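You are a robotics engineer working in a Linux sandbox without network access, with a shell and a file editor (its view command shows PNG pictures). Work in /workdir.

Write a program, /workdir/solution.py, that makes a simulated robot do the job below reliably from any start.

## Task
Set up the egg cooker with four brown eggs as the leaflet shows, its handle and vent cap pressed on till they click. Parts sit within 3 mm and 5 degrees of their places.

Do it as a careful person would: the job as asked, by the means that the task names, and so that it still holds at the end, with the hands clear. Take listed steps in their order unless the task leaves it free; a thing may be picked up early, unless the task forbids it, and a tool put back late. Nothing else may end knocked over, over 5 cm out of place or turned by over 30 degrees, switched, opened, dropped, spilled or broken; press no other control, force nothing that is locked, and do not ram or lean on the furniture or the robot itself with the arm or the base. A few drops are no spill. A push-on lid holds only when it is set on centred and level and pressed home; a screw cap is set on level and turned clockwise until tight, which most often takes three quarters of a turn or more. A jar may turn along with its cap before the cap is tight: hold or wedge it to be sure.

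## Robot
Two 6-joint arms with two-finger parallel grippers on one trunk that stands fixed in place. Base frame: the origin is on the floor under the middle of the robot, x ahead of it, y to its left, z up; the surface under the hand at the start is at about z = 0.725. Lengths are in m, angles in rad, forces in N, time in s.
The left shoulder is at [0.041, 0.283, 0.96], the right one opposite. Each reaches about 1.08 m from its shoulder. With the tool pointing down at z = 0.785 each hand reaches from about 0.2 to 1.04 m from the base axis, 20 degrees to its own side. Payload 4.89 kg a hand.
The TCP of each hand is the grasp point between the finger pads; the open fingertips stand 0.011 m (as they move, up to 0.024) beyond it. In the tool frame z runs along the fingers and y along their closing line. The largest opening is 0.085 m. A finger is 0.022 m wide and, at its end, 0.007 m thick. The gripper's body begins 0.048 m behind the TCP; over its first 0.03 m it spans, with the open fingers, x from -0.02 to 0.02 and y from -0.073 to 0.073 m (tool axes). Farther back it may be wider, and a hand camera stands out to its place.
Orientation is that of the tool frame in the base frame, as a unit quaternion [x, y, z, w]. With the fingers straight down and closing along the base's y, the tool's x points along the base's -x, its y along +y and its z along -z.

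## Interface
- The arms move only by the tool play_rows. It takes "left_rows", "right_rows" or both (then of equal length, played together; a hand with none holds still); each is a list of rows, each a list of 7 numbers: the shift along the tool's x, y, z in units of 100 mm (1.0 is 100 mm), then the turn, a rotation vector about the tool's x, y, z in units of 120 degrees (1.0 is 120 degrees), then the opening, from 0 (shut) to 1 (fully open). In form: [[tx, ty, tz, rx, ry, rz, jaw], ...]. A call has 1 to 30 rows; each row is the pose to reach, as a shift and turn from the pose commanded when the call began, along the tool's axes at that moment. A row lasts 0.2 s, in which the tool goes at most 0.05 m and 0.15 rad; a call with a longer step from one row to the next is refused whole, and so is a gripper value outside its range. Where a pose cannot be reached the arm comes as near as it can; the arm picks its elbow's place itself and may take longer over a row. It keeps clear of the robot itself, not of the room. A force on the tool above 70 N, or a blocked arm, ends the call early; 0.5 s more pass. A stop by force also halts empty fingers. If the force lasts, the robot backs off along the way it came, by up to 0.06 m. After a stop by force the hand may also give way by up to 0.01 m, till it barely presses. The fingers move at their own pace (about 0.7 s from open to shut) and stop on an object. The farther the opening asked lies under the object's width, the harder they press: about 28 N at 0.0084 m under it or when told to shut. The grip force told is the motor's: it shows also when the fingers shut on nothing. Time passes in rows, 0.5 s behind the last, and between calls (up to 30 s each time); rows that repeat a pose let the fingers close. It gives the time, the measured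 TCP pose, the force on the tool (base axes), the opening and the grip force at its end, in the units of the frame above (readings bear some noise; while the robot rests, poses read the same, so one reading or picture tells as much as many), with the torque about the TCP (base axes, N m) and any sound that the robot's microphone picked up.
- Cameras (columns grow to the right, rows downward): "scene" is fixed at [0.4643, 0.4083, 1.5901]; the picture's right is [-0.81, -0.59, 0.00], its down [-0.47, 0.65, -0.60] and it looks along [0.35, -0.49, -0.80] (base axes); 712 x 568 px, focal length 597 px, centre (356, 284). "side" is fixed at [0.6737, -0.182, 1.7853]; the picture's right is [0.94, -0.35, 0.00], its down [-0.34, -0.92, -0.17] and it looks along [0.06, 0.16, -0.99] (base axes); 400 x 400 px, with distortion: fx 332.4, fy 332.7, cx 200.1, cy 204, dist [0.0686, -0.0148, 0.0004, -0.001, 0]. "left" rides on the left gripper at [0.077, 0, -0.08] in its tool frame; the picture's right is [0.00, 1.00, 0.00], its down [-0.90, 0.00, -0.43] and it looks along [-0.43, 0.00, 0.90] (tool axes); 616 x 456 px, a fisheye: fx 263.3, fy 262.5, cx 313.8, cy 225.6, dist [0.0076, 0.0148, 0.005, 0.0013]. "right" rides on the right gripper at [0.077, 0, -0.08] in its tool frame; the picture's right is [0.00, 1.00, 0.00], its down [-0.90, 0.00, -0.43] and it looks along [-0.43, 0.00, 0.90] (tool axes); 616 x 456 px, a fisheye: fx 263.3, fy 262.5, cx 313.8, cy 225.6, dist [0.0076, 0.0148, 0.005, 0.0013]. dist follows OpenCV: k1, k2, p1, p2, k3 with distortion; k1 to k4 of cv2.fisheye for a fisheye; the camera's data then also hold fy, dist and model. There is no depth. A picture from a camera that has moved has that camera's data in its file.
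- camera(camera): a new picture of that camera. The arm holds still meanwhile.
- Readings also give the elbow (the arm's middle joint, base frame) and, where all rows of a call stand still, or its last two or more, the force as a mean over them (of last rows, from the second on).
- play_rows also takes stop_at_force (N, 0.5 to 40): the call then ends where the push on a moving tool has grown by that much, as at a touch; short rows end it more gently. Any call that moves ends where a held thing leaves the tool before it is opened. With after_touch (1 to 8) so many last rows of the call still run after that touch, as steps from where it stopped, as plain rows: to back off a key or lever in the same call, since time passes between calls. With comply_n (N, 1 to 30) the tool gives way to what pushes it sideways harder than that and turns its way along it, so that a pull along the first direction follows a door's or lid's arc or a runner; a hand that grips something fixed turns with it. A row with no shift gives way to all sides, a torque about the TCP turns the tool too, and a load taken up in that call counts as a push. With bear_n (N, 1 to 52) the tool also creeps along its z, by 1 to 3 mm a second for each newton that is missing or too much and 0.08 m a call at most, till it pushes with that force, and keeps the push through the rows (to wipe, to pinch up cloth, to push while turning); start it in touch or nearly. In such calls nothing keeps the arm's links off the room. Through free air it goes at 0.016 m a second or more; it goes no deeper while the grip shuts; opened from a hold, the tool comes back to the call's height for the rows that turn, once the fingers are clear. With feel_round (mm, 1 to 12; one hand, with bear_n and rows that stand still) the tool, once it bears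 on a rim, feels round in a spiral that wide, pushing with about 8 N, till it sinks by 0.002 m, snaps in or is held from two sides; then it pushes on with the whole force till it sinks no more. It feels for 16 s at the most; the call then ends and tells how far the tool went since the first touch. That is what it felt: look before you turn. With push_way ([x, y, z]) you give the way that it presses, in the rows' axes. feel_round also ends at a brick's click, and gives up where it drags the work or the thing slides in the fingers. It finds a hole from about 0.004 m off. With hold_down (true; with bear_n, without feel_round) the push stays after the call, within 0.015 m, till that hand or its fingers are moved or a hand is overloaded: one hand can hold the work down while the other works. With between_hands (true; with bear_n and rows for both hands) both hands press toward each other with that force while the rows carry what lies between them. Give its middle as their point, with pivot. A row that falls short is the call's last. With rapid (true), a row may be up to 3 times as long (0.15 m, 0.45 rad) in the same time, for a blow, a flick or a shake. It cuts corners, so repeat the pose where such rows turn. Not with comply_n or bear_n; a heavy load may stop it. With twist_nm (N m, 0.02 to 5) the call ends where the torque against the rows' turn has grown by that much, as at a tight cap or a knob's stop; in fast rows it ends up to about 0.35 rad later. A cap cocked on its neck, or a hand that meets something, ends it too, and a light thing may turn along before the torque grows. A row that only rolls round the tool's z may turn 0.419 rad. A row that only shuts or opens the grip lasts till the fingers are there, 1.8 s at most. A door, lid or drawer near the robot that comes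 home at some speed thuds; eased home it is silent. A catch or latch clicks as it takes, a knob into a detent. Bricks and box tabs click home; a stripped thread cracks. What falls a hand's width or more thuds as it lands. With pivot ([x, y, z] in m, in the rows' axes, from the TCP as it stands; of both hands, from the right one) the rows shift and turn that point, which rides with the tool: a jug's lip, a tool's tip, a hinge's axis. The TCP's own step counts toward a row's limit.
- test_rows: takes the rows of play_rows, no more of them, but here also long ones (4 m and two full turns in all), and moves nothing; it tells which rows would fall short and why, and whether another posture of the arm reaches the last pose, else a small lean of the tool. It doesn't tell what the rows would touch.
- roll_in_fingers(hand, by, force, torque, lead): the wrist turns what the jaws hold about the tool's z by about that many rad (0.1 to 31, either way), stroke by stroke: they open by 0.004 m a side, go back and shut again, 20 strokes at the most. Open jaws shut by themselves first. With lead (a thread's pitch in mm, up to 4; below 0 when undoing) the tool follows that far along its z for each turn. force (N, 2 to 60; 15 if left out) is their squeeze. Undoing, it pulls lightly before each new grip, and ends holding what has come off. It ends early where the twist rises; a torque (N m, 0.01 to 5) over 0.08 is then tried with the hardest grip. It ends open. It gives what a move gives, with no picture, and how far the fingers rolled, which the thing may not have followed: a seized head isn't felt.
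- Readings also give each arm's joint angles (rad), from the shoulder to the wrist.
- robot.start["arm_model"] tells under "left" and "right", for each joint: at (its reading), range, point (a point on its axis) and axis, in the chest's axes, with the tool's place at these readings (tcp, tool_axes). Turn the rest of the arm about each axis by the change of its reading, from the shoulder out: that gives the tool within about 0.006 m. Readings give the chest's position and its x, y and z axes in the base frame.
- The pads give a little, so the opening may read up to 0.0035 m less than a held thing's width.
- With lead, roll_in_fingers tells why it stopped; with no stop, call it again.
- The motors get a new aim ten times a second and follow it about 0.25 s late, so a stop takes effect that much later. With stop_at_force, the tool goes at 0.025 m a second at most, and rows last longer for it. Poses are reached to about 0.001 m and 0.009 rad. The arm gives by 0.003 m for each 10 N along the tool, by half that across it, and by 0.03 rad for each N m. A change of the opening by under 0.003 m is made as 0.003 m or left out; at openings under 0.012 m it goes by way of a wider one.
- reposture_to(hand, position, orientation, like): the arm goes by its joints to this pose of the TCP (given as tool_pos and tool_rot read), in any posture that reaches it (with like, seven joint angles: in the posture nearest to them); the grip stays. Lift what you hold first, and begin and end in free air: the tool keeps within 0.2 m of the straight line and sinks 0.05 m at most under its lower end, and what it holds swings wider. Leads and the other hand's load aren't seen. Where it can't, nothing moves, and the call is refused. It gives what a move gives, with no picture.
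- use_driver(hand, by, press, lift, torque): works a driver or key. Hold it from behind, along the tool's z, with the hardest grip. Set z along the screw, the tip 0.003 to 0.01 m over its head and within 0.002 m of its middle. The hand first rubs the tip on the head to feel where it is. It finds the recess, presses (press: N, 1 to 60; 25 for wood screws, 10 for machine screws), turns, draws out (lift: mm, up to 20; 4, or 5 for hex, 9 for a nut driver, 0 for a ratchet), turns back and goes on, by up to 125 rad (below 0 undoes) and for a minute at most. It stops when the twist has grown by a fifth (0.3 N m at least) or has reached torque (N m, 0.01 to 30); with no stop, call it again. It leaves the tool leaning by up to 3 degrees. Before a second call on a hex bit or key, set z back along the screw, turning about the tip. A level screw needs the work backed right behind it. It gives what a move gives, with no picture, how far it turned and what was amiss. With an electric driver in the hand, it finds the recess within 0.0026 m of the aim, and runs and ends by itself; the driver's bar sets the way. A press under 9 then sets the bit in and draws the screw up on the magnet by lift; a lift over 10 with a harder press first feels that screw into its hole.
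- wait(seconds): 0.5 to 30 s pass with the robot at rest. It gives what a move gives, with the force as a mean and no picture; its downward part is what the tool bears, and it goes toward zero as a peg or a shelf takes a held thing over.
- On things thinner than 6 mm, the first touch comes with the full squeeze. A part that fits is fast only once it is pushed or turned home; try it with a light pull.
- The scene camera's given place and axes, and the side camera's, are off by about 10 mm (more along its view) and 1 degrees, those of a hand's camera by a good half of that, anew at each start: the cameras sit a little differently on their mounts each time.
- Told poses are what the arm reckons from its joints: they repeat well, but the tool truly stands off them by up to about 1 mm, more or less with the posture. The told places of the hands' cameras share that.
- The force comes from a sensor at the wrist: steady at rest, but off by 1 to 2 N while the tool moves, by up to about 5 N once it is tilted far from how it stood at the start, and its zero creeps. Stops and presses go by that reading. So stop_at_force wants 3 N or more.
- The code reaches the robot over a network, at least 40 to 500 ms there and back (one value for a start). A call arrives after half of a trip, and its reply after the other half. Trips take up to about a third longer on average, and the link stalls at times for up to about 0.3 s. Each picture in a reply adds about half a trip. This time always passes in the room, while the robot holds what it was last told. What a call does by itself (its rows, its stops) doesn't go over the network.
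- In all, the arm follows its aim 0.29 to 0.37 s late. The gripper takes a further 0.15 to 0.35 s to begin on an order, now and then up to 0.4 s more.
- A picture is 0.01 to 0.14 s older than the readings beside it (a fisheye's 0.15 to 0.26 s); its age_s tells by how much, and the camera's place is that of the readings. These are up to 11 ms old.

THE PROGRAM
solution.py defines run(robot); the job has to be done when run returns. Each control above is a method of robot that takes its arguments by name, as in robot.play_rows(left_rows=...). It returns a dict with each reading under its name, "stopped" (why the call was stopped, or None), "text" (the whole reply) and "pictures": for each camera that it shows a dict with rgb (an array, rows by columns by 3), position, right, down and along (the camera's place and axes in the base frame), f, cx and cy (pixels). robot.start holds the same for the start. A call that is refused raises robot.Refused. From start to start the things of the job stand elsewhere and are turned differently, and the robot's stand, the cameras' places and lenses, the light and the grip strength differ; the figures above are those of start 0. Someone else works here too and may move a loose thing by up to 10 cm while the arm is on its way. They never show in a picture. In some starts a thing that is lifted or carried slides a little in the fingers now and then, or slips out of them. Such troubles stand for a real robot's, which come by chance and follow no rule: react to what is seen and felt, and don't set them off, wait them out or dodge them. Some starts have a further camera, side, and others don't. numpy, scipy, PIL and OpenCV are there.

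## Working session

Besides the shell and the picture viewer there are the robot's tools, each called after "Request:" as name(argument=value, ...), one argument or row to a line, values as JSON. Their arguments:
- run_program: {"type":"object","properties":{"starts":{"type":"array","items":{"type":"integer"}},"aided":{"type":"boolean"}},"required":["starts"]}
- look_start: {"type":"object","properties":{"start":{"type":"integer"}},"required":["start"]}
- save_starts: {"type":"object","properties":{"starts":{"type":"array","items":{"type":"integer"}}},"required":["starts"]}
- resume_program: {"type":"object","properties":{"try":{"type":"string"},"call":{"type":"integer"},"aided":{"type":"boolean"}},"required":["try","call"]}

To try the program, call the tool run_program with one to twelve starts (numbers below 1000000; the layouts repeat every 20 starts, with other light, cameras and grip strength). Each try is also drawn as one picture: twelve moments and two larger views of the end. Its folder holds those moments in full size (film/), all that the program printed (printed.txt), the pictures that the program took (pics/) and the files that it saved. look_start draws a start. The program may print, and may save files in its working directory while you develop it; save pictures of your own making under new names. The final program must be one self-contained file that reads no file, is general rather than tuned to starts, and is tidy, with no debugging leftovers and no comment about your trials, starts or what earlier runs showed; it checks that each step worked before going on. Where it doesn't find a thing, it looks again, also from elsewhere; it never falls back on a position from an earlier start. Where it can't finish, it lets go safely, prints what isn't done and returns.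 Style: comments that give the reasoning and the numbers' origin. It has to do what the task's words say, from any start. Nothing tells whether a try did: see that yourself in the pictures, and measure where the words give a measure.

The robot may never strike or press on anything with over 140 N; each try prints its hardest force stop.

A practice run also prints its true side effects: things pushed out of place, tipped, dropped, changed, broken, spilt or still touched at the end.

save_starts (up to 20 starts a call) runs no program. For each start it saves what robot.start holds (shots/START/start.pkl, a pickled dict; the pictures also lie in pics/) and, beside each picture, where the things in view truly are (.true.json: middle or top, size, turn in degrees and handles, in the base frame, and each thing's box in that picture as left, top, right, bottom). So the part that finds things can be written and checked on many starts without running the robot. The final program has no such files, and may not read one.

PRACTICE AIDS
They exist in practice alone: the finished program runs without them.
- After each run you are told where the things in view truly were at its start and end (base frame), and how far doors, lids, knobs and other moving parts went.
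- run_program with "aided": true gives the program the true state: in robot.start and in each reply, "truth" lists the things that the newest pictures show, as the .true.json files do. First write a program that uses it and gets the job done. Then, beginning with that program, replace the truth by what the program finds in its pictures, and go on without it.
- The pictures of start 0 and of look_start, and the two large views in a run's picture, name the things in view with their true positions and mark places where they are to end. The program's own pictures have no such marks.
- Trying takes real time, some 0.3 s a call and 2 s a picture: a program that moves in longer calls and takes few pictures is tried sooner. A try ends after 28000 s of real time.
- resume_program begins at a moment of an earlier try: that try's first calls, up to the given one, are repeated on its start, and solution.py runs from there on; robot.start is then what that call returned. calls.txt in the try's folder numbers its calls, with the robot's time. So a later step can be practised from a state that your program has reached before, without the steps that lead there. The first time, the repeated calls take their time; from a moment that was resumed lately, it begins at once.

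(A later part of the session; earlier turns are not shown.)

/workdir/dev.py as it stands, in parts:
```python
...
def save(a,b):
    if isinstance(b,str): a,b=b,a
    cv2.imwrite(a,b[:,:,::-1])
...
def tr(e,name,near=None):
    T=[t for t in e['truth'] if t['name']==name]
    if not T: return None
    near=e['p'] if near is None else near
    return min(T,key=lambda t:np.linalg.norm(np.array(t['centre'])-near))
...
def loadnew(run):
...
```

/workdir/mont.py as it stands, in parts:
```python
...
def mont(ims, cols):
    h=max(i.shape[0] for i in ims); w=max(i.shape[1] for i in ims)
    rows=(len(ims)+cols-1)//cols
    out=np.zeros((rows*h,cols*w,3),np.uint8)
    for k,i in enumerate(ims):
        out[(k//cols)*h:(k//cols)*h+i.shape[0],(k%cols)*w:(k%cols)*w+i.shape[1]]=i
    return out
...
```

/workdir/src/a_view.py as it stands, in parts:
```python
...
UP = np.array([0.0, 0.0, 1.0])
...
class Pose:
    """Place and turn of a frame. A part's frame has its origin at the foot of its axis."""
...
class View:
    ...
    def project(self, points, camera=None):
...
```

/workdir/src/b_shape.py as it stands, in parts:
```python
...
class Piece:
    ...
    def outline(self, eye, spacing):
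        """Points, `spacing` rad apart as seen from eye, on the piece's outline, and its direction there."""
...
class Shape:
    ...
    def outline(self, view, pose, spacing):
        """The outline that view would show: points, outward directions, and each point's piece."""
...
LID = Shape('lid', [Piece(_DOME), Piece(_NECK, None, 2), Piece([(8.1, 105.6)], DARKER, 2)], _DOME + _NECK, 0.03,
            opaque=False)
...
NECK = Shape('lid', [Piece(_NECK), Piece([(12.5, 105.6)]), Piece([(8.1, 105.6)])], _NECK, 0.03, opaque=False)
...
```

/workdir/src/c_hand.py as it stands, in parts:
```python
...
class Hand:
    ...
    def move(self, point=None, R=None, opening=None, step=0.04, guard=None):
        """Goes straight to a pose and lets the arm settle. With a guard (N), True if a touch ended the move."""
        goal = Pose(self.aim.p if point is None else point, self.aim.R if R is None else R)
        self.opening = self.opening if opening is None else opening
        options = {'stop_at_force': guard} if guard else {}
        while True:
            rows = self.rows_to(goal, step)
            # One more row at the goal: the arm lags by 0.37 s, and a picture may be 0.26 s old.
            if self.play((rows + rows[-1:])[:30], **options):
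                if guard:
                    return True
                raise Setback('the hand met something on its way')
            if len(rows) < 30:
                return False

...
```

Request:
run_program(
  starts=[0,1,4,6,7,10,14,16,18,19,24,25],
  aided=true,
)

```text
start 0: the program ran to its end; ended at 117 s after 76 calls; force stops 0; side effects: none; picture: runs/011_start0/film.png
truly, at the start (base frame, m): egg cooker base middle [0.789, -0.052, 0.757], turned -69.0 degrees; egg rack middle [0.861, 0.201, 0.745], turned -86.0 degrees; brown egg middle [0.666, 0.235, 0.767], turned -86.0 degrees; brown egg middle [0.74, 0.24, 0.767], turned -86.0 degrees; brown egg middle [0.671, 0.16, 0.767], turned -86.0 degrees; brown egg middle [0.746, 0.165, 0.767], turned -86.0 degrees; dome lid middle [0.874, -0.33, 0.786], turned -98.0 degrees; rack handle middle [0.729, -0.251, 0.769], turned -98.0 degrees; steam vent cap middle [0.714, -0.36, 0.745], turned -98.0 degrees; grey prep board middle [0.815, -0.323, 0.735], turned -98.0 degrees; white prep board middle [0.786, 0.206, 0.741], turned -86.0 degrees; yellow beaker middle [0.885, -0.55, 0.769], turned -90.0 degrees; green beaker middle [0.98, -0.505, 0.769], turned -90.0 degrees
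truly, at the end (base frame, m): egg cooker base middle [0.775, -0.051, 0.757], turned -68.0 degrees; egg rack middle [0.776, -0.05, 0.787], turned -67.0 degrees; brown egg middle [0.666, 0.235, 0.767], turned -86.0 degrees; brown egg middle [0.74, 0.24, 0.767], turned -86.0 degrees; brown egg middle [0.671, 0.16, 0.767], turned -86.0 degrees; brown egg middle [0.746, 0.165, 0.767], turned -86.0 degrees; dome lid middle [0.874, -0.33, 0.786], turned -98.0 degrees; rack handle middle [0.729, -0.251, 0.769], turned -98.0 degrees; steam vent cap middle [0.714, -0.36, 0.745], turned -98.0 degrees; white prep board middle [0.786, 0.206, 0.741], turned -86.0 degrees; grey prep board middle [0.815, -0.323, 0.735], turned -98.0 degrees; yellow beaker middle [0.885, -0.55, 0.769], turned -90.0 degrees
Stopped: the cooker's base can't be found. Not done: handle into the rack, egg 1 into its cup, egg 2 into its cup, egg 3 into its cup, egg 4 into its cup, lid onto the base, vent cap onto the lid

start 1: the program ran to its end; ended at 126 s after 75 calls; force stops 0; side effects: none; picture: runs/011_start1/film.png
truly, at the start (base frame, m): egg cooker base middle [0.818, -0.038, 0.757], turned -86.0 degrees; egg rack middle [0.881, 0.205, 0.745], turned -97.0 degrees; brown egg middle [0.695, 0.275, 0.767], turned -97.0 degrees; brown egg middle [0.77, 0.266, 0.767], turned -97.0 degrees; brown egg middle [0.687, 0.2, 0.767], turned -97.0 degrees; brown egg middle [0.761, 0.191, 0.767], turned -97.0 degrees; dome lid middle [0.826, -0.293, 0.786], turned -96.0 degrees; rack handle middle [0.678, -0.217, 0.769], turned -96.0 degrees; steam vent cap middle [0.667, -0.326, 0.745], turned -96.0 degrees; grey prep board middle [0.766, -0.286, 0.735], turned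 -96.0 degrees; white prep board middle [0.808, 0.224, 0.741], turned -97.0 degrees
truly, at the end (base frame, m): egg cooker base middle [0.798, 0.024, 0.757], turned -84.0 degrees; egg rack middle [0.799, 0.024, 0.787], turned -84.0 degrees; brown egg middle [0.695, 0.275, 0.767], turned -97.0 degrees; brown egg middle [0.77, 0.266, 0.767], turned -97.0 degrees; brown egg middle [0.687, 0.2, 0.767], turned -97.0 degrees; brown egg middle [0.761, 0.191, 0.767], turned -97.0 degrees; dome lid middle [0.826, -0.293, 0.786], turned -96.0 degrees; rack handle middle [0.678, -0.217, 0.769], turned -96.0 degrees; steam vent cap middle [0.667, -0.326, 0.745], turned -96.0 degrees; grey prep board middle [0.766, -0.286, 0.735], turned -96.0 degrees; white prep board middle [0.808, 0.224, 0.741], turned -97.0 degrees; yellow beaker middle [0.885, -0.55, 0.769], turned -90.0 degrees
Stopped: the cooker's base can't be found. Not done: handle into the rack, egg 1 into its cup, egg 2 into its cup, egg 3 into its cup, egg 4 into its cup, lid onto the base, vent cap onto the lid

start 4: the program ran to its end; ended at 126 s after 77 calls; force stops 0; side effects: none; picture: runs/011_start4/film.png
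truly, at the start (base frame, m): egg cooker base middle [0.808, -0.084, 0.757], turned -98.0 degrees; egg rack middle [0.876, 0.2, 0.745], turned -99.0 degrees; brown egg middle [0.693, 0.277, 0.767], turned -99.0 degrees; brown egg middle [0.767, 0.265, 0.767], turned -99.0 degrees; brown egg middle [0.681, 0.203, 0.767], turned -99.0 degrees; brown egg middle [0.756, 0.191, 0.767], turned -99.0 degrees; dome lid middle [0.808, -0.36, 0.786], turned -96.0 degrees; rack handle middle [0.66, -0.284, 0.769], turned -96.0 degrees; steam vent cap middle [0.649, -0.394, 0.745], turned -96.0 degrees; grey prep board middle [0.749, -0.354, 0.735], turned -96.0 degrees; white prep board middle [0.803, 0.222, 0.741], turned -99.0 degrees; yellow beaker middle [0.885, -0.55, 0.769], turned -90.0 degrees
truly, at the end (base frame, m): egg cooker base middle [0.753, -0.085, 0.757], turned -99.0 degrees; egg rack middle [0.753, -0.085, 0.787], turned -99.0 degrees; brown egg middle [0.693, 0.277, 0.767], turned -99.0 degrees; brown egg middle [0.767, 0.265, 0.767], turned -99.0 degrees; brown egg middle [0.681, 0.203, 0.767], turned -99.0 degrees; brown egg middle [0.756, 0.191, 0.767], turned -99.0 degrees; dome lid middle [0.808, -0.36, 0.786], turned -96.0 degrees; rack handle middle [0.66, -0.284, 0.769], turned -96.0 degrees; steam vent cap middle [0.649, -0.394, 0.745], turned -96.0 degrees; grey prep board middle [0.749, -0.354, 0.735], turned -96.0 degrees; white prep board middle [0.803, 0.222, 0.741], turned -99.0 degrees; yellow beaker middle [0.885, -0.55, 0.769], turned -90.0 degrees
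Stopped: the cooker's base can't be found. Not done: handle into the rack, egg 1 into its cup, egg 2 into its cup, egg 3 into its cup, egg 4 into its cup, lid onto the base, vent cap onto the lid

start 6: the program ran to its end; ended at 381 s after 245 calls; force stops 0; side effects: none; picture: runs/011_start6/film.png
truly, at the start (base frame, m): egg cooker base middle [0.784, -0.067, 0.757], turned -84.0 degrees; egg rack middle [0.874, 0.178, 0.745], turned -104.0 degrees; brown egg middle [0.699, 0.272, 0.767], turned -104.0 degrees; brown egg middle [0.772, 0.253, 0.767], turned -104.0 degrees; brown egg middle [0.68, 0.2, 0.767], turned -104.0 degrees; brown egg middle [0.753, 0.181, 0.767], turned -104.0 degrees; dome lid middle [0.82, -0.33, 0.786], turned -75.0 degrees; rack handle middle [0.655, -0.311, 0.769], turned -75.0 degrees; steam vent cap middle [0.683, -0.418, 0.745], turned -75.0 degrees; grey prep board middle [0.762, -0.345, 0.735], turned -75.0 degrees; white prep board middle [0.803, 0.207, 0.741], turned -104.0 degrees; yellow beaker middle [0.885, -0.55, 0.769], turned -90.0 degrees
truly, at the end (base frame, m): egg cooker base middle [0.765, -0.067, 0.757], turned -84.0 degrees; egg rack middle [0.765, -0.066, 0.787], turned -84.0 degrees; brown egg middle [0.793, -0.031, 0.809], turned -53.0 degrees; brown egg middle [0.8, -0.094, 0.809], turned -144.0 degrees; brown egg middle [0.731, -0.038, 0.809], turned -144.0 degrees; brown egg middle [0.737, -0.101, 0.809], turned -54.0 degrees; dome lid middle [0.766, -0.067, 0.834], turned -73.0 degrees; rack handle middle [0.765, -0.066, 0.823], turned -76.0 degrees; steam vent cap middle [0.683, -0.418, 0.745], turned -75.0 degrees; grey prep board middle [0.762, -0.345,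 0.735], turned -75.0 degrees; white prep board middle [0.803, 0.206, 0.741], turned -104.0 degrees; yellow beaker middle [0.885, -0.55, 0.769], turned -90.0 degrees
Stopped: the lid doesn't sit in the base. Not done: lid onto the base, vent cap onto the lid

start 7: the program ran to its end; ended at 518 s after 269 calls; force stops 0; side effects: none; picture: runs/011_start7/film.png
truly, at the start (base frame, m): egg cooker base middle [0.827, -0.039, 0.757], turned -92.0 degrees; egg rack middle [0.88, 0.176, 0.745], turned -96.0 degrees; brown egg middle [0.694, 0.245, 0.767], turned -96.0 degrees; brown egg middle [0.768, 0.237, 0.767], turned -96.0 degrees; brown egg middle [0.685, 0.171, 0.767], turned -96.0 degrees; brown egg middle [0.76, 0.162, 0.767], turned -96.0 degrees; dome lid middle [0.868, -0.313, 0.786], turned -107.0 degrees; rack handle middle [0.737, -0.211, 0.769], turned -107.0 degrees; steam vent cap middle [0.705, -0.316, 0.745], turned -107.0 degrees; grey prep board middle [0.81, -0.296, 0.735], turned -107.0 degrees; white prep board middle [0.806, 0.195, 0.741], turned -96.0 degrees; yellow beaker middle [0.885, -0.55, 0.769], turned -90.0 degrees; green beaker middle [0.98, -0.505, 0.769], turned -90.0 degrees
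truly, at the end (base frame, m): egg cooker base middle [0.783, -0.043, 0.757], turned -95.0 degrees; egg rack middle [0.782, -0.043, 0.787], turned -96.0 degrees; brown egg middle [0.748, -0.071, 0.809], turned -57.0 degrees; brown egg middle [0.811, -0.077, 0.809], turned -147.0 degrees; brown egg middle [0.817, -0.015, 0.809], turned -57.0 degrees; brown egg middle [0.754, -0.009, 0.809], turned -147.0 degrees; dome lid middle [0.783, -0.043, 0.834], turned -106.0 degrees; rack handle middle [0.782, -0.043, 0.823], turned -107.0 degrees; steam vent cap middle [0.783, -0.043, 0.891], turned -106.0 degrees; grey prep board middle [0.81, -0.296, 0.735], turned -107.0 degrees; white prep board middle [0.806, 0.195, 0.741], turned -96.0 degrees; yellow beaker middle [0.885, -0.55, 0.769], turned -90.0 degrees
The egg cooker is set up.

start 10: the program ran to its end; ended at 129 s after 67 calls; force stops 0; side effects: none; picture: runs/011_start10/film.png
truly, at the start (base frame, m): egg cooker base middle [0.776, -0.037, 0.757], turned -68.0 degrees; egg rack middle [0.876, 0.234, 0.745], turned -83.0 degrees; brown egg middle [0.679, 0.256, 0.767], turned -83.0 degrees; brown egg middle [0.754, 0.266, 0.767], turned -83.0 degrees; brown egg middle [0.689, 0.182, 0.767], turned -83.0 degrees; brown egg middle [0.763, 0.191, 0.767], turned -83.0 degrees; dome lid middle [0.829, -0.281, 0.786], turned -85.0 degrees; rack handle middle [0.67, -0.235, 0.769], turned -85.0 degrees; steam vent cap middle [0.68, -0.345, 0.745], turned -85.0 degrees; white prep board middle [0.801, 0.234, 0.741], turned -83.0 degrees; grey prep board middle [0.77, -0.286, 0.735], turned -85.0 degrees; yellow beaker middle [0.885, -0.55, 0.769], turned -90.0 degrees
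truly, at the end (base frame, m): egg cooker base middle [0.776, -0.037, 0.757], turned -68.0 degrees; egg rack middle [0.777, -0.036, 0.787], turned -69.0 degrees; brown egg middle [0.679, 0.256, 0.767], turned -83.0 degrees; brown egg middle [0.754, 0.266, 0.767], turned -83.0 degrees; brown egg middle [0.689, 0.182, 0.767], turned -83.0 degrees; brown egg middle [0.763, 0.191, 0.767], turned -83.0 degrees; dome lid middle [0.829, -0.281, 0.786], turned -85.0 degrees; rack handle middle [0.67, -0.235, 0.769], turned -85.0 degrees; steam vent cap middle [0.68, -0.345, 0.745], turned -85.0 degrees; grey prep board middle [0.77, -0.286, 0.735], turned -85.0 degrees; white prep board middle [0.801, 0.234, 0.741], turned -83.0 degrees; yellow beaker middle [0.885, -0.55, 0.769], turned -90.0 degrees
Stopped: the cooker's base can't be found. Not done: handle into the rack, egg 1 into its cup, egg 2 into its cup, egg 3 into its cup, egg 4 into its cup, lid onto the base, vent cap onto the lid

start 14: the program ran to its end; ended at 412 s after 279 calls; force stops 0; side effects: none; picture: runs/011_start14/film.png
truly, at the start (base frame, m): egg cooker base middle [0.853, -0.05, 0.757], turned -92.0 degrees; egg rack middle [0.878, 0.212, 0.745], turned -97.0 degrees; brown egg middle [0.693, 0.284, 0.767], turned -97.0 degrees; brown egg middle [0.768, 0.274, 0.767], turned -97.0 degrees; brown egg middle [0.683, 0.21, 0.767], turned -97.0 degrees; brown egg middle [0.758, 0.2, 0.767], turned -97.0 degrees; dome lid middle [0.88, -0.296, 0.786], turned -86.0 degrees; rack handle middle [0.721, -0.247, 0.769], turned -86.0 degrees; steam vent cap middle [0.729, -0.356, 0.745], turned -86.0 degrees; white prep board middle [0.805, 0.232, 0.741], turned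 -97.0 degrees; grey prep board middle [0.82, -0.3, 0.735], turned -86.0 degrees
truly, at the end (base frame, m): egg cooker base middle [0.776, -0.054, 0.757], turned -95.0 degrees; egg rack middle [0.777, -0.054, 0.787], turned -95.0 degrees; brown egg middle [0.748, -0.019, 0.809], turned -148.0 degrees; brown egg middle [0.811, -0.025, 0.809], turned -61.0 degrees; brown egg middle [0.805, -0.088, 0.809], turned -148.0 degrees; brown egg middle [0.742, -0.082, 0.809], turned -58.0 degrees; dome lid middle [0.777, -0.054, 0.834], turned -83.0 degrees; rack handle middle [0.777, -0.054, 0.823], turned -86.0 degrees; steam vent cap middle [0.777, -0.054, 0.891], turned -86.0 degrees; white prep board middle [0.805, 0.232, 0.741], turned -97.0 degrees; grey prep board middle [0.82, -0.3, 0.735], turned -86.0 degrees; yellow beaker middle [0.885, -0.55, 0.769], turned -90.0 degrees
The egg cooker is set up.

start 16: the program ran to its end; ended at 116 s after 65 calls; force stops 0; side effects: none; picture: runs/011_start16/film.png
truly, at the start (base frame, m): egg cooker base middle [0.799, -0.017, 0.757], turned -93.0 degrees; egg rack middle [0.85, 0.206, 0.745], turned -99.0 degrees; brown egg middle [0.667, 0.283, 0.767], turned -99.0 degrees; brown egg middle [0.742, 0.271, 0.767], turned -99.0 degrees; brown egg middle [0.656, 0.208, 0.767], turned -99.0 degrees; brown egg middle [0.73, 0.197, 0.767], turned -99.0 degrees; dome lid middle [0.868, -0.279, 0.786], turned -82.0 degrees; rack handle middle [0.706, -0.24, 0.769], turned -82.0 degrees; steam vent cap middle [0.721, -0.349, 0.745], turned -82.0 degrees; white prep board middle [0.778, 0.227, 0.741], turned -99.0 degrees
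truly, at the end (base frame, m): egg cooker base middle [0.799, -0.017, 0.757], turned -93.0 degrees; egg rack middle [0.799, -0.017, 0.787], turned -94.0 degrees; brown egg middle [0.667, 0.283, 0.767], turned -99.0 degrees; brown egg middle [0.742, 0.271, 0.767], turned -99.0 degrees; brown egg middle [0.656, 0.208, 0.767], turned -99.0 degrees; brown egg middle [0.73, 0.197, 0.767], turned -99.0 degrees; dome lid middle [0.868, -0.279, 0.786], turned -82.0 degrees; rack handle middle [0.706, -0.24, 0.769], turned -82.0 degrees; steam vent cap middle [0.721, -0.349, 0.745], turned -82.0 degrees; white prep board middle [0.778, 0.227, 0.741], turned -99.0 degrees; grey prep board middle [0.808, -0.287, 0.735], turned -82.0 degrees; yellow beaker middle [0.885, -0.55, 0.769], turned -90.0 degrees
Stopped: the cooker's base can't be found. Not done: handle into the rack, egg 1 into its cup, egg 2 into its cup, egg 3 into its cup, egg 4 into its cup, lid onto the base, vent cap onto the lid

start 18: the program ran to its end; ended at 124 s after 76 calls; force stops 0; side effects: none; picture: runs/011_start18/film.png
truly, at the start (base frame, m): egg cooker base middle [0.839, -0.091, 0.757], turned -82.0 degrees; egg rack middle [0.854, 0.205, 0.745], turned -80.0 degrees; brown egg middle [0.656, 0.22, 0.767], turned -80.0 degrees; brown egg middle [0.73, 0.233, 0.767], turned -80.0 degrees; brown egg middle [0.669, 0.146, 0.767], turned -80.0 degrees; brown egg middle [0.743, 0.159, 0.767], turned -80.0 degrees; dome lid middle [0.826, -0.35, 0.786], turned -82.0 degrees; rack handle middle [0.664, -0.312, 0.769], turned -82.0 degrees; steam vent cap middle [0.679, -0.421, 0.745], turned -82.0 degrees; grey prep board middle [0.766, -0.358, 0.735], turned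 -82.0 degrees; white prep board middle [0.778, 0.203, 0.741], turned -80.0 degrees; yellow beaker middle [0.885, -0.55, 0.769], turned -90.0 degrees; green beaker middle [0.98, -0.505, 0.769], turned -90.0 degrees
truly, at the end (base frame, m): egg cooker base middle [0.747, -0.091, 0.757], turned -82.0 degrees; egg rack middle [0.747, -0.091, 0.787], turned -82.0 degrees; brown egg middle [0.656, 0.22, 0.767], turned -80.0 degrees; brown egg middle [0.73, 0.233, 0.767], turned -80.0 degrees; brown egg middle [0.669, 0.146, 0.767], turned -80.0 degrees; brown egg middle [0.743, 0.159, 0.767], turned -80.0 degrees; dome lid middle [0.826, -0.35, 0.786], turned -82.0 degrees; rack handle middle [0.664, -0.312, 0.769], turned -82.0 degrees; steam vent cap middle [0.679, -0.421, 0.745], turned -82.0 degrees; grey prep board middle [0.766, -0.358, 0.735], turned -82.0 degrees; white prep board middle [0.778, 0.203, 0.741], turned -80.0 degrees; yellow beaker middle [0.885, -0.55, 0.769], turned -90.0 degrees
Stopped: the cooker's base can't be found. Not done: handle into the rack, egg 1 into its cup, egg 2 into its cup, egg 3 into its cup, egg 4 into its cup, lid onto the base, vent cap onto the lid

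start 19: the program ran to its end; ended at 136 s after 76 calls; force stops 0; side effects: none; picture: runs/011_start19/film.png
truly, at the start (base frame, m): egg cooker base middle [0.819, -0.056, 0.757], turned -77.0 degrees; egg rack middle [0.864, 0.231, 0.745], turned -84.0 degrees; brown egg middle [0.668, 0.259, 0.767], turned -84.0 degrees; brown egg middle [0.743, 0.267, 0.767], turned -84.0 degrees; brown egg middle [0.676, 0.185, 0.767], turned -84.0 degrees; brown egg middle [0.75, 0.192, 0.767], turned -84.0 degrees; dome lid middle [0.83, -0.314, 0.786], turned -87.0 degrees; rack handle middle [0.672, -0.262, 0.769], turned -87.0 degrees; steam vent cap middle [0.678, -0.372, 0.745], turned -87.0 degrees; white prep board middle [0.789, 0.234, 0.741], turned -84.0 degrees; grey prep board middle [0.77, -0.317, 0.735], turned -87.0 degrees
truly, at the end (base frame, m): egg cooker base middle [0.772, -0.061, 0.757], turned -81.0 degrees; egg rack middle [0.773, -0.061, 0.787], turned -81.0 degrees; brown egg middle [0.668, 0.259, 0.767], turned -84.0 degrees; brown egg middle [0.743, 0.267, 0.767], turned -84.0 degrees; brown egg middle [0.676, 0.185, 0.767], turned -84.0 degrees; brown egg middle [0.75, 0.192, 0.767], turned -84.0 degrees; dome lid middle [0.83, -0.314, 0.786], turned -87.0 degrees; rack handle middle [0.672, -0.262, 0.769], turned -87.0 degrees; steam vent cap middle [0.678, -0.372, 0.745], turned -87.0 degrees; grey prep board middle [0.77, -0.317, 0.735], turned -87.0 degrees; white prep board middle [0.789, 0.234, 0.741], turned -84.0 degrees; yellow beaker middle [0.885, -0.55, 0.769], turned -90.0 degrees
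Stopped: the cooker's base can't be found. Not done: handle into the rack, egg 1 into its cup, egg 2 into its cup, egg 3 into its cup, egg 4 into its cup, lid onto the base, vent cap onto the lid

start 24: the program ran to its end; ended at 135 s after 76 calls; force stops 0; side effects: none; picture: runs/011_start24/film.png
truly, at the start (base frame, m): egg cooker base middle [0.808, -0.084, 0.757], turned -98.0 degrees; egg rack middle [0.876, 0.2, 0.745], turned -99.0 degrees; brown egg middle [0.693, 0.277, 0.767], turned -99.0 degrees; brown egg middle [0.767, 0.265, 0.767], turned -99.0 degrees; brown egg middle [0.681, 0.203, 0.767], turned -99.0 degrees; brown egg middle [0.756, 0.191, 0.767], turned -99.0 degrees; dome lid middle [0.808, -0.36, 0.786], turned -96.0 degrees; rack handle middle [0.66, -0.284, 0.769], turned -96.0 degrees; steam vent cap middle [0.649, -0.394, 0.745], turned -96.0 degrees; grey prep board middle [0.749, -0.354, 0.735], turned -96.0 degrees; yellow beaker middle [0.885, -0.55, 0.769], turned -90.0 degrees; white prep board middle [0.803, 0.222, 0.741], turned -99.0 degrees; green beaker middle [0.98, -0.505, 0.769], turned -90.0 degrees; egg cooker leaflet middle [1.046, -0.161, 0.858], turned -94.0 degrees
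truly, at the end (base frame, m): egg cooker base middle [0.752, -0.085, 0.757], turned -99.0 degrees; egg rack middle [0.752, -0.085, 0.787], turned -99.0 degrees; brown egg middle [0.693, 0.277, 0.767], turned -99.0 degrees; brown egg middle [0.767, 0.265, 0.767], turned -99.0 degrees; brown egg middle [0.681, 0.203, 0.767], turned -99.0 degrees; brown egg middle [0.756, 0.191, 0.767], turned -99.0 degrees; dome lid middle [0.808, -0.36, 0.786], turned -96.0 degrees; rack handle middle [0.66, -0.284, 0.769], turned -96.0 degrees; steam vent cap middle [0.649, -0.394, 0.745], turned -96.0 degrees; grey prep board middle [0.749, -0.354, 0.735], turned -96.0 degrees; white prep board middle [0.803, 0.222, 0.741], turned -99.0 degrees; yellow beaker middle [0.885, -0.55, 0.769], turned -90.0 degrees
Stopped: the cooker's base can't be found. Not done: handle into the rack, egg 1 into its cup, egg 2 into its cup, egg 3 into its cup, egg 4 into its cup, lid onto the base, vent cap onto the lid

start 25: the program ran to its end; ended at 587 s after 322 calls; force stops 0; side effects: none; picture: runs/011_start25/film.png
truly, at the start (base frame, m): egg cooker base middle [0.841, -0.039, 0.757], turned -79.0 degrees; egg rack middle [0.875, 0.198, 0.745], turned -95.0 degrees; brown egg middle [0.688, 0.263, 0.767], turned -95.0 degrees; brown egg middle [0.763, 0.256, 0.767], turned -95.0 degrees; brown egg middle [0.681, 0.189, 0.767], turned -95.0 degrees; brown egg middle [0.756, 0.182, 0.767], turned -95.0 degrees; dome lid middle [0.811, -0.303, 0.786], turned -94.0 degrees; rack handle middle [0.66, -0.232, 0.769], turned -94.0 degrees; steam vent cap middle [0.653, -0.341, 0.745], turned -94.0 degrees; white prep board middle [0.802, 0.215, 0.741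], turned -95.0 degrees; grey prep board middle [0.751, -0.298, 0.735], turned -94.0 degrees
truly, at the end (base frame, m): egg cooker base middle [0.783, -0.041, 0.757], turned -81.0 degrees; egg rack middle [0.785, -0.041, 0.787], turned -80.0 degrees; brown egg middle [0.81, -0.005, 0.809], turned -41.0 degrees; brown egg middle [0.821, -0.067, 0.809], turned -131.0 degrees; brown egg middle [0.759, -0.077, 0.809], turned -45.0 degrees; brown egg middle [0.748, -0.015, 0.809], turned -134.0 degrees; dome lid middle [0.783, -0.041, 0.834], turned -94.0 degrees; rack handle middle [0.785, -0.041, 0.823], turned -102.0 degrees; steam vent cap middle [0.783, -0.041, 0.891], turned -94.0 degrees; grey prep board middle [0.751, -0.298, 0.735], turned -94.0 degrees; white prep board middle [0.802, 0.215, 0.741], turned -95.0 degrees; yellow beaker middle [0.885, -0.55, 0.769], turned -90.0 degrees
rack into the base: it slipped out of the fingers
rack into the base: the rack is no longer where it was seen
The egg cooker is set up.
```

```bash
cd /workdir; cat > rep.sh <<'EOF'
#!/bin/bash
# rep.sh run-glob pattern
for r in runs/$1*; do echo "== ${r#runs/}"; grep -E "$2" $r/trace.txt | sed -E 's/ +/ /g; s/lean\[-?0.0 -?0.0\] //' | cut -c1-${3:-130}; done
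EOF
chmod +x rep.sh; ./rep.sh 011 'button|SLIP|RACKERR|DOWN (rack|lid|cap|handle)|EGG|LID'
```

```text
== 011_start0
 43.5 button 23.9 | err[-0.3 -0.6 -0.3] ttilt 0 tyaw 22
 45.1 button 21.9 | err[0.2 -0.5 -0.2] ttilt 0 tyaw 22
 68.2 DOWN rack off [0.3 0.3 0.2] F [-0.2 -0.3 1.7]
 72.7 RACKERR [0.6 0.2 0.2 0.3]
== 011_start1
 46.7 button 6.4 | err[0.5 -0.3 -0.2] ttilt 0 tyaw 6
 48.3 button 6.1 | err[0.3 -0.2 -0.1] ttilt 0 tyaw 6
 73.4 DOWN rack off [0.5 0.4 0.5] F [0.2 0.9 0.5]
 79.1 RACKERR [0.4 0.0 0.1 0.1]
== 011_start10
 36.4 button 23.4 | err[0.5 0.2 -0.1] ttilt 0 tyaw 22
 39.0 button 21.7 | err[0.2 0.4 -0.1] ttilt 0 tyaw 22
 68.4 DOWN rack off [0.3 -0.0 0.2] F [0.3 -0.2 0.2]
 74.8 RACKERR [0.6 0.1 0.2 0.0]
== 011_start14
 44.5 button -5.7 | err[-0.5 -0.1 -0.0] ttilt 0 tyaw -5
 45.8 button -5.5 | err[-0.2 -0.0 0.0] ttilt 0 tyaw -5
 68.7 DOWN rack off [0.7 0.2 0.0] F [-0.3 -0.2 0.7]
 73.5 RACKERR [0.2 0.1 0.1 0.1]
 118.5 DOWN handle off [0.3 -0.0 -0.9] F [-1.2 0.4 1.1]
 178.4 EGG 0 tilt 1.5 | err[-0.5 -0.3 0.3] ttilt 0 tyaw -58
 224.5 EGG 1 tilt 0.5 | err[-0.7 0.3 0.5] ttilt 1 tyaw 29
 270.1 EGG 2 tilt 0.3 | err[0.2 -0.2 0.4] ttilt 0 tyaw 32
 315.7 EGG 3 tilt 1.2 | err[0.3 -0.6 0.4] ttilt 0 tyaw -58
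 352.5 DOWN lid off [-0.5 -0.2 1.7] F [-0.4 -0.8 1.0]
 363.9 LID [1.0 -1.3 -1.6] | err[0.8 -1.0 -1.9] ttilt 0 tyaw 7
 403.9 DOWN cap off [-0.3 0.4 2.8] F [-0.9 -0.4 1.8]
== 011_start16
 33.9 button -4.0 | err[-0.2 -1.1 0.2] ttilt 0 tyaw -3
 60.1 DOWN rack off [-0.1 0.0 0.2] F [0.1 -0.1 -0.7]
 66.5 RACKERR [0.4 0.1 0.3 0.2]
== 011_start18
 47.5 button 8.2 | err[0.7 -0.7 -0.3] ttilt 0 tyaw 8
 49.2 button 7.9 | err[0.5 -0.7 -0.3] ttilt 0 tyaw 8
 73.7 DOWN rack off [0.0 0.3 0.2] F [-0.8 0.0 1.1]
 78.9 RACKERR [0.3 0.2 0.1 0.0]
== 011_start19
 50.0 button 9.4 | err[0.6 -0.2 -0.4] ttilt 0 tyaw 9
 52.0 button 9.1 | err[0.8 -0.3 -0.3] ttilt 0 tyaw 9
 79.2 DOWN rack off [-0.1 -0.5 0.7] F [-0.4 -0.1 1.6]
 85.0 RACKERR [0.3 0.3 0.2 0.0]
== 011_start24
 51.0 button -9.0 | err[0.0 1.1 0.1] ttilt 0 tyaw -9
 52.9 button -8.7 | err[0.4 0.7 0.1] ttilt 0 tyaw -9
 80.3 DOWN rack off [-0.1 -0.3 0.6] F [0.5 0.2 1.0]
 86.2 RACKERR [0.6 0.2 0.4 0.1]
== 011_start25
 52.1 button 9.9 | err[-0.3 -0.4 -0.1] ttilt 0 tyaw 9
 54.2 button 9.3 | err[-0.5 -0.5 0.1] ttilt 0 tyaw 9
 69.5 play l 6 [875.0 198.0 783.7] e [0.1 -0.2 -0.2] F [0.7 -0.2 -0.4] gap 0.0 SLIP 
 154.1 DOWN rack off [0.2 -0.1 0.1] F [0.5 0.2 -0.7]
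 160.3 RACKERR [0.3 0.3 0.2 0.3]
 224.5 DOWN handle off [0.5 -0.2 3.8] F [-0.2 0.3 1.4]
 299.2 EGG 0 tilt 1.7 | err[-0.4 -0.1 0.2] ttilt 0 tyaw -41
 355.2 EGG 1 tilt 1.4 | err[0.0 0.1 0.1] ttilt 0 tyaw 49
 410.8 EGG 2 tilt 1.2 | err[-0.5 -0.4 0.3] ttilt 1 tyaw 45
 466.0 EGG 3 tilt 0.5 | err[0.1 -0.4 0.1] ttilt 0 tyaw -44
 523.0 DOWN lid off [-0.1 0.2 2.8] F [-0.3 0.1 -0.2]
 537.3 LID [0.9 -0.0 1.3] | err[-0.3 0.4 1.3] ttilt 0 tyaw -4
 576.9 DOWN cap off [-0.3 -0.0 0.2] F [0.8 0.2 1.1]
== 011_start4
 46.8 button -10.0 | err[-1.2 -1.0 -0.6] ttilt 0 tyaw -9
 49.6 button -9.5 | err[-0.7 -1.1 -0.5] ttilt 0 tyaw -9
 74.4 DOWN rack off [-0.3 0.1 0.3] F [-1.0 0.0 0.8]
 79.6 RACKERR [0.4 0.2 0.2 0.2]
== 011_start6
 44.7 button 6.3 | err[0.1 0.8 -0.2] ttilt 0 tyaw 6
 46.2 button 6.0 | err[0.6 0.9 -0.0] ttilt 0 tyaw 6
 70.1 DOWN rack off [-0.0 -0.0 -0.0] F [-0.2 0.0 1.6]
 76.3 RACKERR [0.0 0.2 0.2 0.1]
 123.7 DOWN handle off [-0.5 0.4 2.4] F [0.3 0.6 0.8]
 184.8 EGG 0 tilt 1.3 | err[0.6 0.0 0.0] ttilt 0 tyaw -54
 232.7 EGG 1 tilt 4.4 | err[0.1 1.2 0.3] ttilt 0 tyaw 37
 280.4 EGG 2 tilt 1.7 | err[0.7 0.8 -0.0] ttilt 0 tyaw 36
 327.4 EGG 3 tilt 0.8 | err[-0.1 0.4 0.1] ttilt 0 tyaw -54
 364.2 DOWN lid off [0.8 0.6 3.1] F [-0.8 -0.1 1.0]
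 376.1 LID [-5.7 0.3 1.0] | err[-6.1 0.8 0.8] ttilt 0 tyaw 17
== 011_start7
 54.8 button -5.9 | err[-0.1 -0.5 -0.3] ttilt 0 tyaw -5
 57.0 button -5.3 | err[-0.5 -0.4 -0.3] ttilt 0 tyaw -5
 86.3 DOWN rack off [-0.2 -0.2 -0.0] F [-0.3 0.1 -0.1]
 92.8 RACKERR [0.4 0.1 0.2 0.1]
 152.9 DOWN handle off [-0.2 0.0 0.6] F [0.1 -0.1 0.2]
 230.2 EGG 0 tilt 0.5 | err[0.4 -0.7 0.0] ttilt 0 tyaw -57
 288.9 EGG 1 tilt 0.8 | err[0.5 0.4 0.1] ttilt 0 tyaw 33
 347.1 EGG 2 tilt 0.3 | err[-0.0 -0.3 0.1] ttilt 1 tyaw 34
 404.6 EGG 3 tilt 1.5 | err[0.0 0.4 0.4] ttilt 0 tyaw -57
 451.3 DOWN lid off [0.6 0.4 3.1] F [-0.4 -0.1 -0.6]
 466.0 LID [1.0 -0.0 1.2] | err[0.2 -0.2 1.3] ttilt 0 tyaw -17
 507.3 DOWN cap off [-0.1 -0.2 0.6] F [0.1 -0.2 1.0]
```

```bash
cd /workdir; f() { sed -E 's/ +/ /g; s/lean\[-?0.0 -?0.0\] //; s/stop_at_force/g/' | cut -c1-150; }; echo S25; sed -n '/SLIP/,/DOWN rack/p' runs/011_start25/trace.txt | grep -v -E 'play.* gap [0-9.]+ +$' | f | head -40; echo; grep -B22 -A8 'DOWN handle' runs/011_start25/trace.txt | grep -v look | f;  echo S6; grep -B24 -A22 'DOWN lid' runs/011_start6/trace.txt | grep -v look | f
```

```text
S25
 69.5 play l 6 [875.0 198.0 783.7] e [0.1 -0.2 -0.2] F [0.7 -0.2 -0.4] gap 0.0 SLIP 
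 69.5 PRINT rack into the base: it slipped out of the fingers
 74.0 STEP put_rack (1,) call 40
 76.6 look #14 call 42 left [782.7 -41.6 895.2] yaw -0
 76.6 dots 14 None None 
 78.5 look #15 call 44 left [783.0 -41.6 884.8] yaw -0
 78.5 fit base [15] sup 0.99 seen 1.00 [782.7 -41.1 724.7] yaw -0.0 | err[-0.3 -0.1 -0.3] ttilt 0 tyaw 9
 80.5 look #16 call 46 left [782.5 -41.0 895.4] yaw -0
 80.5 dots 16 None None 
 83.7 look #17 call 48 left [874.7 198.7 925.5] yaw -0
 83.7 scan rack 17 [875 198]0.72 [893 166]0.16
 89.3 play l 9 [874.4 198.3 847.7] e [-0.4 -0.1 -0.3] F [0.2 -0.4 0.0] gap 85.1 {'g': 5} 
 89.3 look #18 call 50 left [874.4 198.3 847.7] yaw -0
 89.3 dots 18 15 [875.2 198.0 733.0] lean[0.1 0.0] yaw -5.4 | err[0.2 -0.0 -0.0] ttilt 0 tyaw -5
 94.1 look #19 call 53 left [783.6 -41.5 884.2] yaw 0
 94.1 fit base [19] sup 0.97 seen 1.00 [782.6 -41.4 724.6] yaw -0.0 | err[-0.4 -0.4 -0.4] ttilt 0 tyaw 9
 101.5 play l 9 [875.1 198.0 800.2] e [-0.1 0.0 0.2] F [0.4 -0.3 -0.1] gap 26.3 {'g': 5} 
 101.5 look #20 call 56 left [875.1 198.0 800.2] yaw -5
 101.5 dots 20 None None 
 101.5 PRINT rack into the base: the rack is no longer where it was seen
 105.9 STEP put_rack (2,) call 58
 108.5 look #21 call 60 left [782.1 -41.0 893.8] yaw -0
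 108.5 dots 21 None None 
 110.4 look #22 call 62 left [782.0 -41.4 883.8] yaw -0
 110.4 fit base [22] sup 0.96 seen 1.00 [782.6 -41.2 724.7] yaw -0.0 | err[-0.4 -0.2 -0.3] ttilt 0 tyaw 9
 112.5 look #23 call 64 left [782.0 -41.5 894.8] yaw -0
 112.5 dots 23 None None 
 115.7 look #24 call 66 left [875.6 198.0 924.7] yaw -0
 115.7 scan rack 24 [868 228]0.72 [876 170]0.18
 120.8 play l 4 [868.2 227.6 847.6] e [0.4 -0.2 -0.4] F [0.5 0.0 -0.3] gap 84.8 {'g': 5} 
 120.8 look #25 call 69 left [868.2 227.6 847.6] yaw -0
 120.8 dots 25 16 [866.9 227.3 732.7] yaw -5.0 | err[-0.2 -0.7 -0.3] ttilt 0 tyaw -5
 125.8 look #26 call 72 left [782.5 -41.6 883.6] yaw 0
 125.8 fit base [26] sup 0.97 seen 1.00 [782.6 -41.7 724.7] yaw -0.0 | err[-0.4 -0.7 -0.3] ttilt 0 tyaw 9
 133.6 play l 9 [866.7 227.5 799.8] e [-0.1 0.2 0.1] F [0.0 -0.1 -0.5] gap 25.5 {'g': 5} 
 133.6 look #27 call 75 left [866.7 227.5 799.8] yaw -5
 133.6 dots 27 14 [866.8 227.5 732.9] yaw -5.0 | err[-0.2 -0.5 -0.1] ttilt 0 tyaw -5
 137.0 play l 9 [867.1 227.4 764.4] e [0.3 -0.1 0.5] F [0.6 -0.2 -0.2] gap 25.5 {'g': 4} 
 137.0 look #28 call 77 left [867.1 227.4 764.4] yaw -5
 137.0 dots 28 9 [866.7 227.2 733.0] yaw -5.0 | err[-0.3 -0.8 -0.0] ttilt 0 tyaw -5

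 206.3 fit handle [45] sup 0.94 seen 0.79 [660.4 -231.9 735.9] yaw 0.0 | err[0.4 0.1 0.9] ttilt 0 tyaw -4
 208.7 play r 1 [660.8 -232.0 810.2] e [0.2 -0.3 0.2] F [0.3 0.6 0.4] gap 18.8 
 210.9 play r 6 [660.9 -231.9 829.8] e [0.2 -0.1 -0.3] F [-0.2 -0.2 -0.2] gap 18.8 
 213.7 play r 9 [660.6 -231.8 918.7] e [-0.1 0.1 -0.2] F [0.0 -0.1 -0.4] gap 18.8 
 216.4 play r 9 [782.9 -40.8 918.5] e [-0.3 0.3 -0.2] F [-0.6 0.0 0.7] gap 18.5 
 216.4 fit handle [46] sup 0.83 seen 0.58 [782.4 -40.3 843.5] lean[0.6 -0.6] yaw -0.0 | err[0.7 0.4 0.5] ttilt 1 tyaw -12
 216.4 fit handle [46] sup 0.82 seen 0.57 [782.6 -40.4 843.7] lean[0.1 -0.3] yaw -0.0 | err[0.6 0.4 0.7] ttilt 1 tyaw -12
 216.4 HOLD handle KEPT [0.6 0.1 74.3] lean[-0.1 -0.1] yaw 180.0 | err[0.4 0.4 1.2] ttilt 1 tyaw -12
 216.4 dots 46 15 [783.0 -41.0 775.3] lean[0.1 -0.1] yaw 10.1 | err[-0.0 0.0 0.3] ttilt 0 tyaw 10
 220.1 play r 6 [783.5 -41.3 878.8] e [0.1 -0.3 0.2] F [0.2 0.4 0.7] gap 18.5 {'g': 4} 
 220.1 fit handle [47] sup 0.88 seen 0.56 [782.3 -41.0 806.1] lean[-0.0 -0.4] yaw -0.0 | err[-0.7 -0.2 2.1] ttilt 1 tyaw -12
 220.1 fit handle [47] sup 0.84 seen 0.57 [781.8 -41.1 806.7] lean[0.1 -0.2] yaw -0.0 | err[-1.1 -0.2 2.7] ttilt 1 tyaw -12
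 220.1 HOLD handle [1.7 0.0 72.1] lean[-0.1 -0.1] yaw 180.0 | err[-1.1 -0.2 2.7] ttilt 1 tyaw -12
 220.1 dots 47 12 [782.8 -41.1 775.1] lean[0.3 0.0] yaw 10.1 | err[-0.2 -0.1 0.1] ttilt 0 tyaw 10
 222.2 play r 2 [784.7 -41.1 873.7] e [0.3 -0.1 0.3] F [-0.3 -0.3 0.6] gap 18.5 
 224.5 play r 10 [784.6 -41.0 865.0] e [0.2 -0.0 8.6] F [-0.2 0.3 1.4] gap 18.5 {'g': 3.5} STOP 
 224.5 fit handle [48] sup 0.74 seen 0.57 [783.5 -41.1 793.3] lean[-0.6 -0.1] yaw -0.0 | err[-0.9 -0.2 3.3] ttilt 0 tyaw -12
 224.5 fit handle [48] sup 0.73 seen 0.56 [783.7 -41.3 792.3] lean[-0.2 0.1] yaw -0.0 | err[-0.4 -0.2 2.3] ttilt 0 tyaw -12
 224.5 HOLD handle KEPT [1.7 0.0 72.1] lean[-0.1 -0.1] yaw 180.0 | err[-0.9 -0.2 2.9] ttilt 0 tyaw -12
 224.5 DOWN handle off [0.5 -0.2 3.8] F [-0.2 0.3 1.4]
 227.2 play r 5 [785.0 -40.7 864.7] e [0.4 0.3 -0.3] F [-2.3 -0.7 13.5] gap 18.5 {'bear_n': 14} 
 229.1 play r 5 [784.7 -40.6 864.0] e [-0.3 0.1 -0.7] F [-5.0 -2.7 22.8] gap 18.5 {'bear_n': 22} ['heard: snap']
 231.6 play r 1 [784.8 -40.7 864.0] e [0.1 -0.1 0.0] F [0.0 0.5 0.4] gap 31.1 
 233.4 play r 4 [784.4 -40.9 891.8] e [0.0 -0.4 -12.2] F [0.5 0.0 -0.2] gap 31.1 
 235.4 play r 2 [783.1 -40.4 894.9] e [0.3 0.3 -0.1] F [-0.4 -0.6 0.6] gap 85.1 
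 235.4 dots 49 13 [784.5 -40.7 775.1] lean[-0.0 -0.1] yaw 10.1 | err[-0.5 0.3 0.1] ttilt 0 tyaw 10
 235.4 fit base [49] sup 1.00 seen 1.00 [783.0 -40.6 724.9] yaw -0.0 | err[0.0 0.4 -0.1] ttilt 0 tyaw 9
S6
 347.1 play r 9 [821.9 -329.9 848.7] e [0.6 -0.1 0.0] F [-0.5 -0.2 0.3] gap 50.4 {'g': 4} 
 347.1 fit lid [83] sup 0.82 seen 0.86 [821.9 -330.0 732.8] yaw 0.0 | err[1.9 -0.0 -0.2] ttilt 0 tyaw 15
 348.9 play r 1 [821.9 -329.9 848.8] e [0.4 -0.1 0.1] F [-0.5 -0.2 0.4] gap 24.0 
 350.9 play r 6 [821.5 -329.7 868.4] e [-0.1 0.1 -0.3] F [-0.3 -0.3 -1.3] gap 24.0 
 353.9 play r 11 [821.4 -329.6 981.3] e [-0.2 0.2 0.3] F [-0.4 0.5 -1.1] gap 24.0 
 356.7 play r 10 [764.3 -66.4 981.4] e [-1.3 -0.2 0.1] F [-0.3 -0.5 -1.1] gap 23.6 
 356.7 fit lid [84] sup 0.67 seen 0.73 [765.1 -66.7 864.1] lean[-1.4 0.3] yaw 0.6 | err[0.8 0.6 2.1] ttilt 0 tyaw 18
 356.7 fit lid [84] sup 0.68 seen 0.73 [762.5 -66.3 864.7] yaw 0.6 | err[-0.6 0.8 2.7] ttilt 0 tyaw 18
 356.7 HOLD lid [1.9 0.5 116.7] lean[0.0 -0.1] yaw 179.8 | err[-0.6 0.8 2.7] ttilt 0 tyaw 18
 356.7 fit base [84] sup 0.88 seen 1.00 [764.9 -66.5 724.9] yaw -0.0 | err[-0.1 0.5 -0.1] ttilt 0 tyaw 6
 360.8 play r 9 [765.9 -66.8 911.1] e [-0.9 -0.1 0.5] F [0.3 -0.1 -1.0] gap 23.6 {'g': 4} 
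 360.8 fit lid [85] sup 0.73 seen 0.73 [763.1 -67.1 793.9] lean[0.6 0.3] yaw 0.6 | err[-1.3 0.1 2.9] ttilt 0 tyaw 18
 360.8 fit lid [85] sup 0.65 seen 0.73 [763.9 -66.9 794.4] yaw 0.6 | err[-1.1 0.1 3.4] ttilt 0 tyaw 18
 360.8 HOLD lid KEPT [1.9 0.5 116.7] lean[0.0 -0.1] yaw 179.8 | err[-1.0 0.4 3.4] ttilt 0 tyaw 18
 360.8 fit base [85] sup 0.71 seen 0.87 [765.3 -66.3 724.8] yaw -0.0 | err[0.3 0.7 -0.2] ttilt 0 tyaw 6
 362.3 play r 2 [767.2 -66.3 907.8] e [-0.0 0.2 0.2] F [-0.6 -0.3 -1.6] gap 23.6 
 364.2 play r 9 [767.6 -66.4 900.7] e [0.4 0.1 8.1] F [-0.8 -0.1 1.0] gap 23.6 {'g': 3.5} STOP 
 364.2 fit lid [86] sup 0.76 seen 0.73 [765.7 -66.0 783.4] lean[0.3 -0.1] yaw 0.1 | err[-0.1 -0.1 2.4] ttilt 0 tyaw 17
 364.2 fit lid [86] sup 0.74 seen 0.73 [766.1 -66.0 784.0] lean[-0.2 -0.2] yaw 0.1 | err[-0.1 -0.2 3.0] ttilt 0 tyaw 17
 364.2 HOLD lid KEPT [1.9 0.5 116.7] lean[0.0 -0.1] yaw 179.8 | err[-0.1 0.1 3.0] ttilt 0 tyaw 17
 364.2 DOWN lid off [0.8 0.6 3.1] F [-0.8 -0.1 1.0]
 365.9 play r 1 [766.7 -66.9 900.9] e [-0.9 -0.5 0.2] F [-0.6 -0.1 -0.2] gap 37.2 
 367.5 play r 4 [766.8 -66.6 931.0] e [-0.4 0.0 0.2] F [0.1 -0.1 0.5] gap 37.2 
 369.9 play r 8 [765.5 -66.1 926.3] e [0.2 0.2 -0.1] F [-0.4 0.1 0.1] gap 70.4 
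 373.6 play r 14 [765.2 -66.5 926.6] e [-0.1 -0.2 0.2] F [0.4 0.2 -0.8] gap 70.4 
 376.1 play r 8 [765.2 -66.5 926.7] e [-0.1 -0.2 0.3] F [0.3 0.1 0.6] gap 70.4 
 376.1 fit base [89] sup 0.80 seen 1.00 [765.6 -66.4 724.9] yaw -0.0 | err[0.6 0.6 -0.1] ttilt 0 tyaw 6
 376.1 scan lid 89 [760 -66]0.20 [752 -80]0.04
 376.1 fit lid [87, 88, 89] sup 0.47 seen 1.00 [759.9 -66.2 781.8] yaw -0.0 | err[-6.1 0.8 0.8] ttilt 0 tyaw 17
 376.1 fit lid [87, 88, 89] sup 0.44 seen 1.00 [751.4 -80.4 782.2] yaw 0.0 | err[-14.6 -13.4 1.2] ttilt 0 tyaw 17
 376.1 LID [-5.7 0.3 1.0] | err[-6.1 0.8 0.8] ttilt 0 tyaw 17
 376.1 PRINT Stopped: the lid doesn't sit in the base. Not done: lid onto the base, vent cap onto the lid
 377.8 play r 1 [765.2 -66.5 926.2] e [-0.1 -0.1 -0.3] F [-0.4 0.0 0.5] gap 80.4 
 380.6 play r 10 [559.7 -335.9 975.9] e [-0.4 0.1 0.9] F [0.4 0.0 0.2] gap 80.4 
 380.6 END cpu 24 calls 245
```

```bash
cd /workdir; cat > t16.py <<'EOF'
from shapes import *
def crop(v,shape,pose,h=None,S=520,dots=True):
    pts,out,idx=shape.outline(v,pose,6); uv=v.project(pts)
    c=(uv.min(0)+uv.max(0))/2; h=h or (uv.max(0)-uv.min(0)).max()/2+14; sc=S/2/h
    M=np.array([[sc,0,S/2-sc*c[0]],[0,sc,S/2-sc*c[1]]]); im=cv2.warpAffine(v.picture['rgb'],M,(S,S),flags=cv2.INTER_CUBIC).astype(float)
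    lo,hi=np.percentile(im,[8,99]); im=np.clip((im-lo)/(hi-lo)*255,0,255).astype(np.uint8)
    if dots:
        for p in uv: cv2.circle(im,tuple(np.round((M@[*p,1])*8).astype(int)),7,(255,0,0),-1,cv2.LINE_AA,3)
    return im
if __name__=='__main__':
    V=loadnew('runs/011_start6'); ims=[]
    for i in (81,83,84,87,89):
        v=V[i]; t=tr(v.e,'dome lid'); g=Pose(np.array(t['centre'])-0.053*UP+[0.0003,0.0005,0]); ims.append(crop(v,LID,g))
    ims.append(crop(v,NECK,g))
    save('v/a.png',mont(ims,3))
EOF
python3 t16.py; grep 'fit lid' runs/011_start6/trace.txt | head -5 | cut -c1-140
```

```text
 342.2     fit lid [81] sup 0.78 seen 1.00 [821.4 -329.9 732.4] lean[-0.0 -0.0] yaw -0.0 | err[1.4 0.1 -0.6] ttilt 0 tyaw 15
 342.2     fit lid [80, 81] sup 0.72 seen 1.00 [821.6 -330.1 733.1] lean[-0.3 0.1] yaw 0.0 | err[1.3 -0.0 0.1] ttilt 0 tyaw 15
 342.2     fit lid [80, 81] sup 0.73 seen 1.00 [821.2 -330.0 732.7] lean[-0.0 -0.0] yaw 0.0 | err[1.2 0.0 -0.3] ttilt 0 tyaw 15
 344.3     fit lid [82] sup 0.80 seen 0.89 [821.3 -329.8 732.7] lean[-0.0 -0.0] yaw 0.0 | err[1.3 0.2 -0.3] ttilt 0 tyaw 15
 347.1     fit lid [83] sup 0.82 seen 0.86 [821.9 -330.0 732.8] lean[-0.0 -0.0] yaw 0.0 | err[1.9 -0.0 -0.2] ttilt 0 tyaw 15
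```

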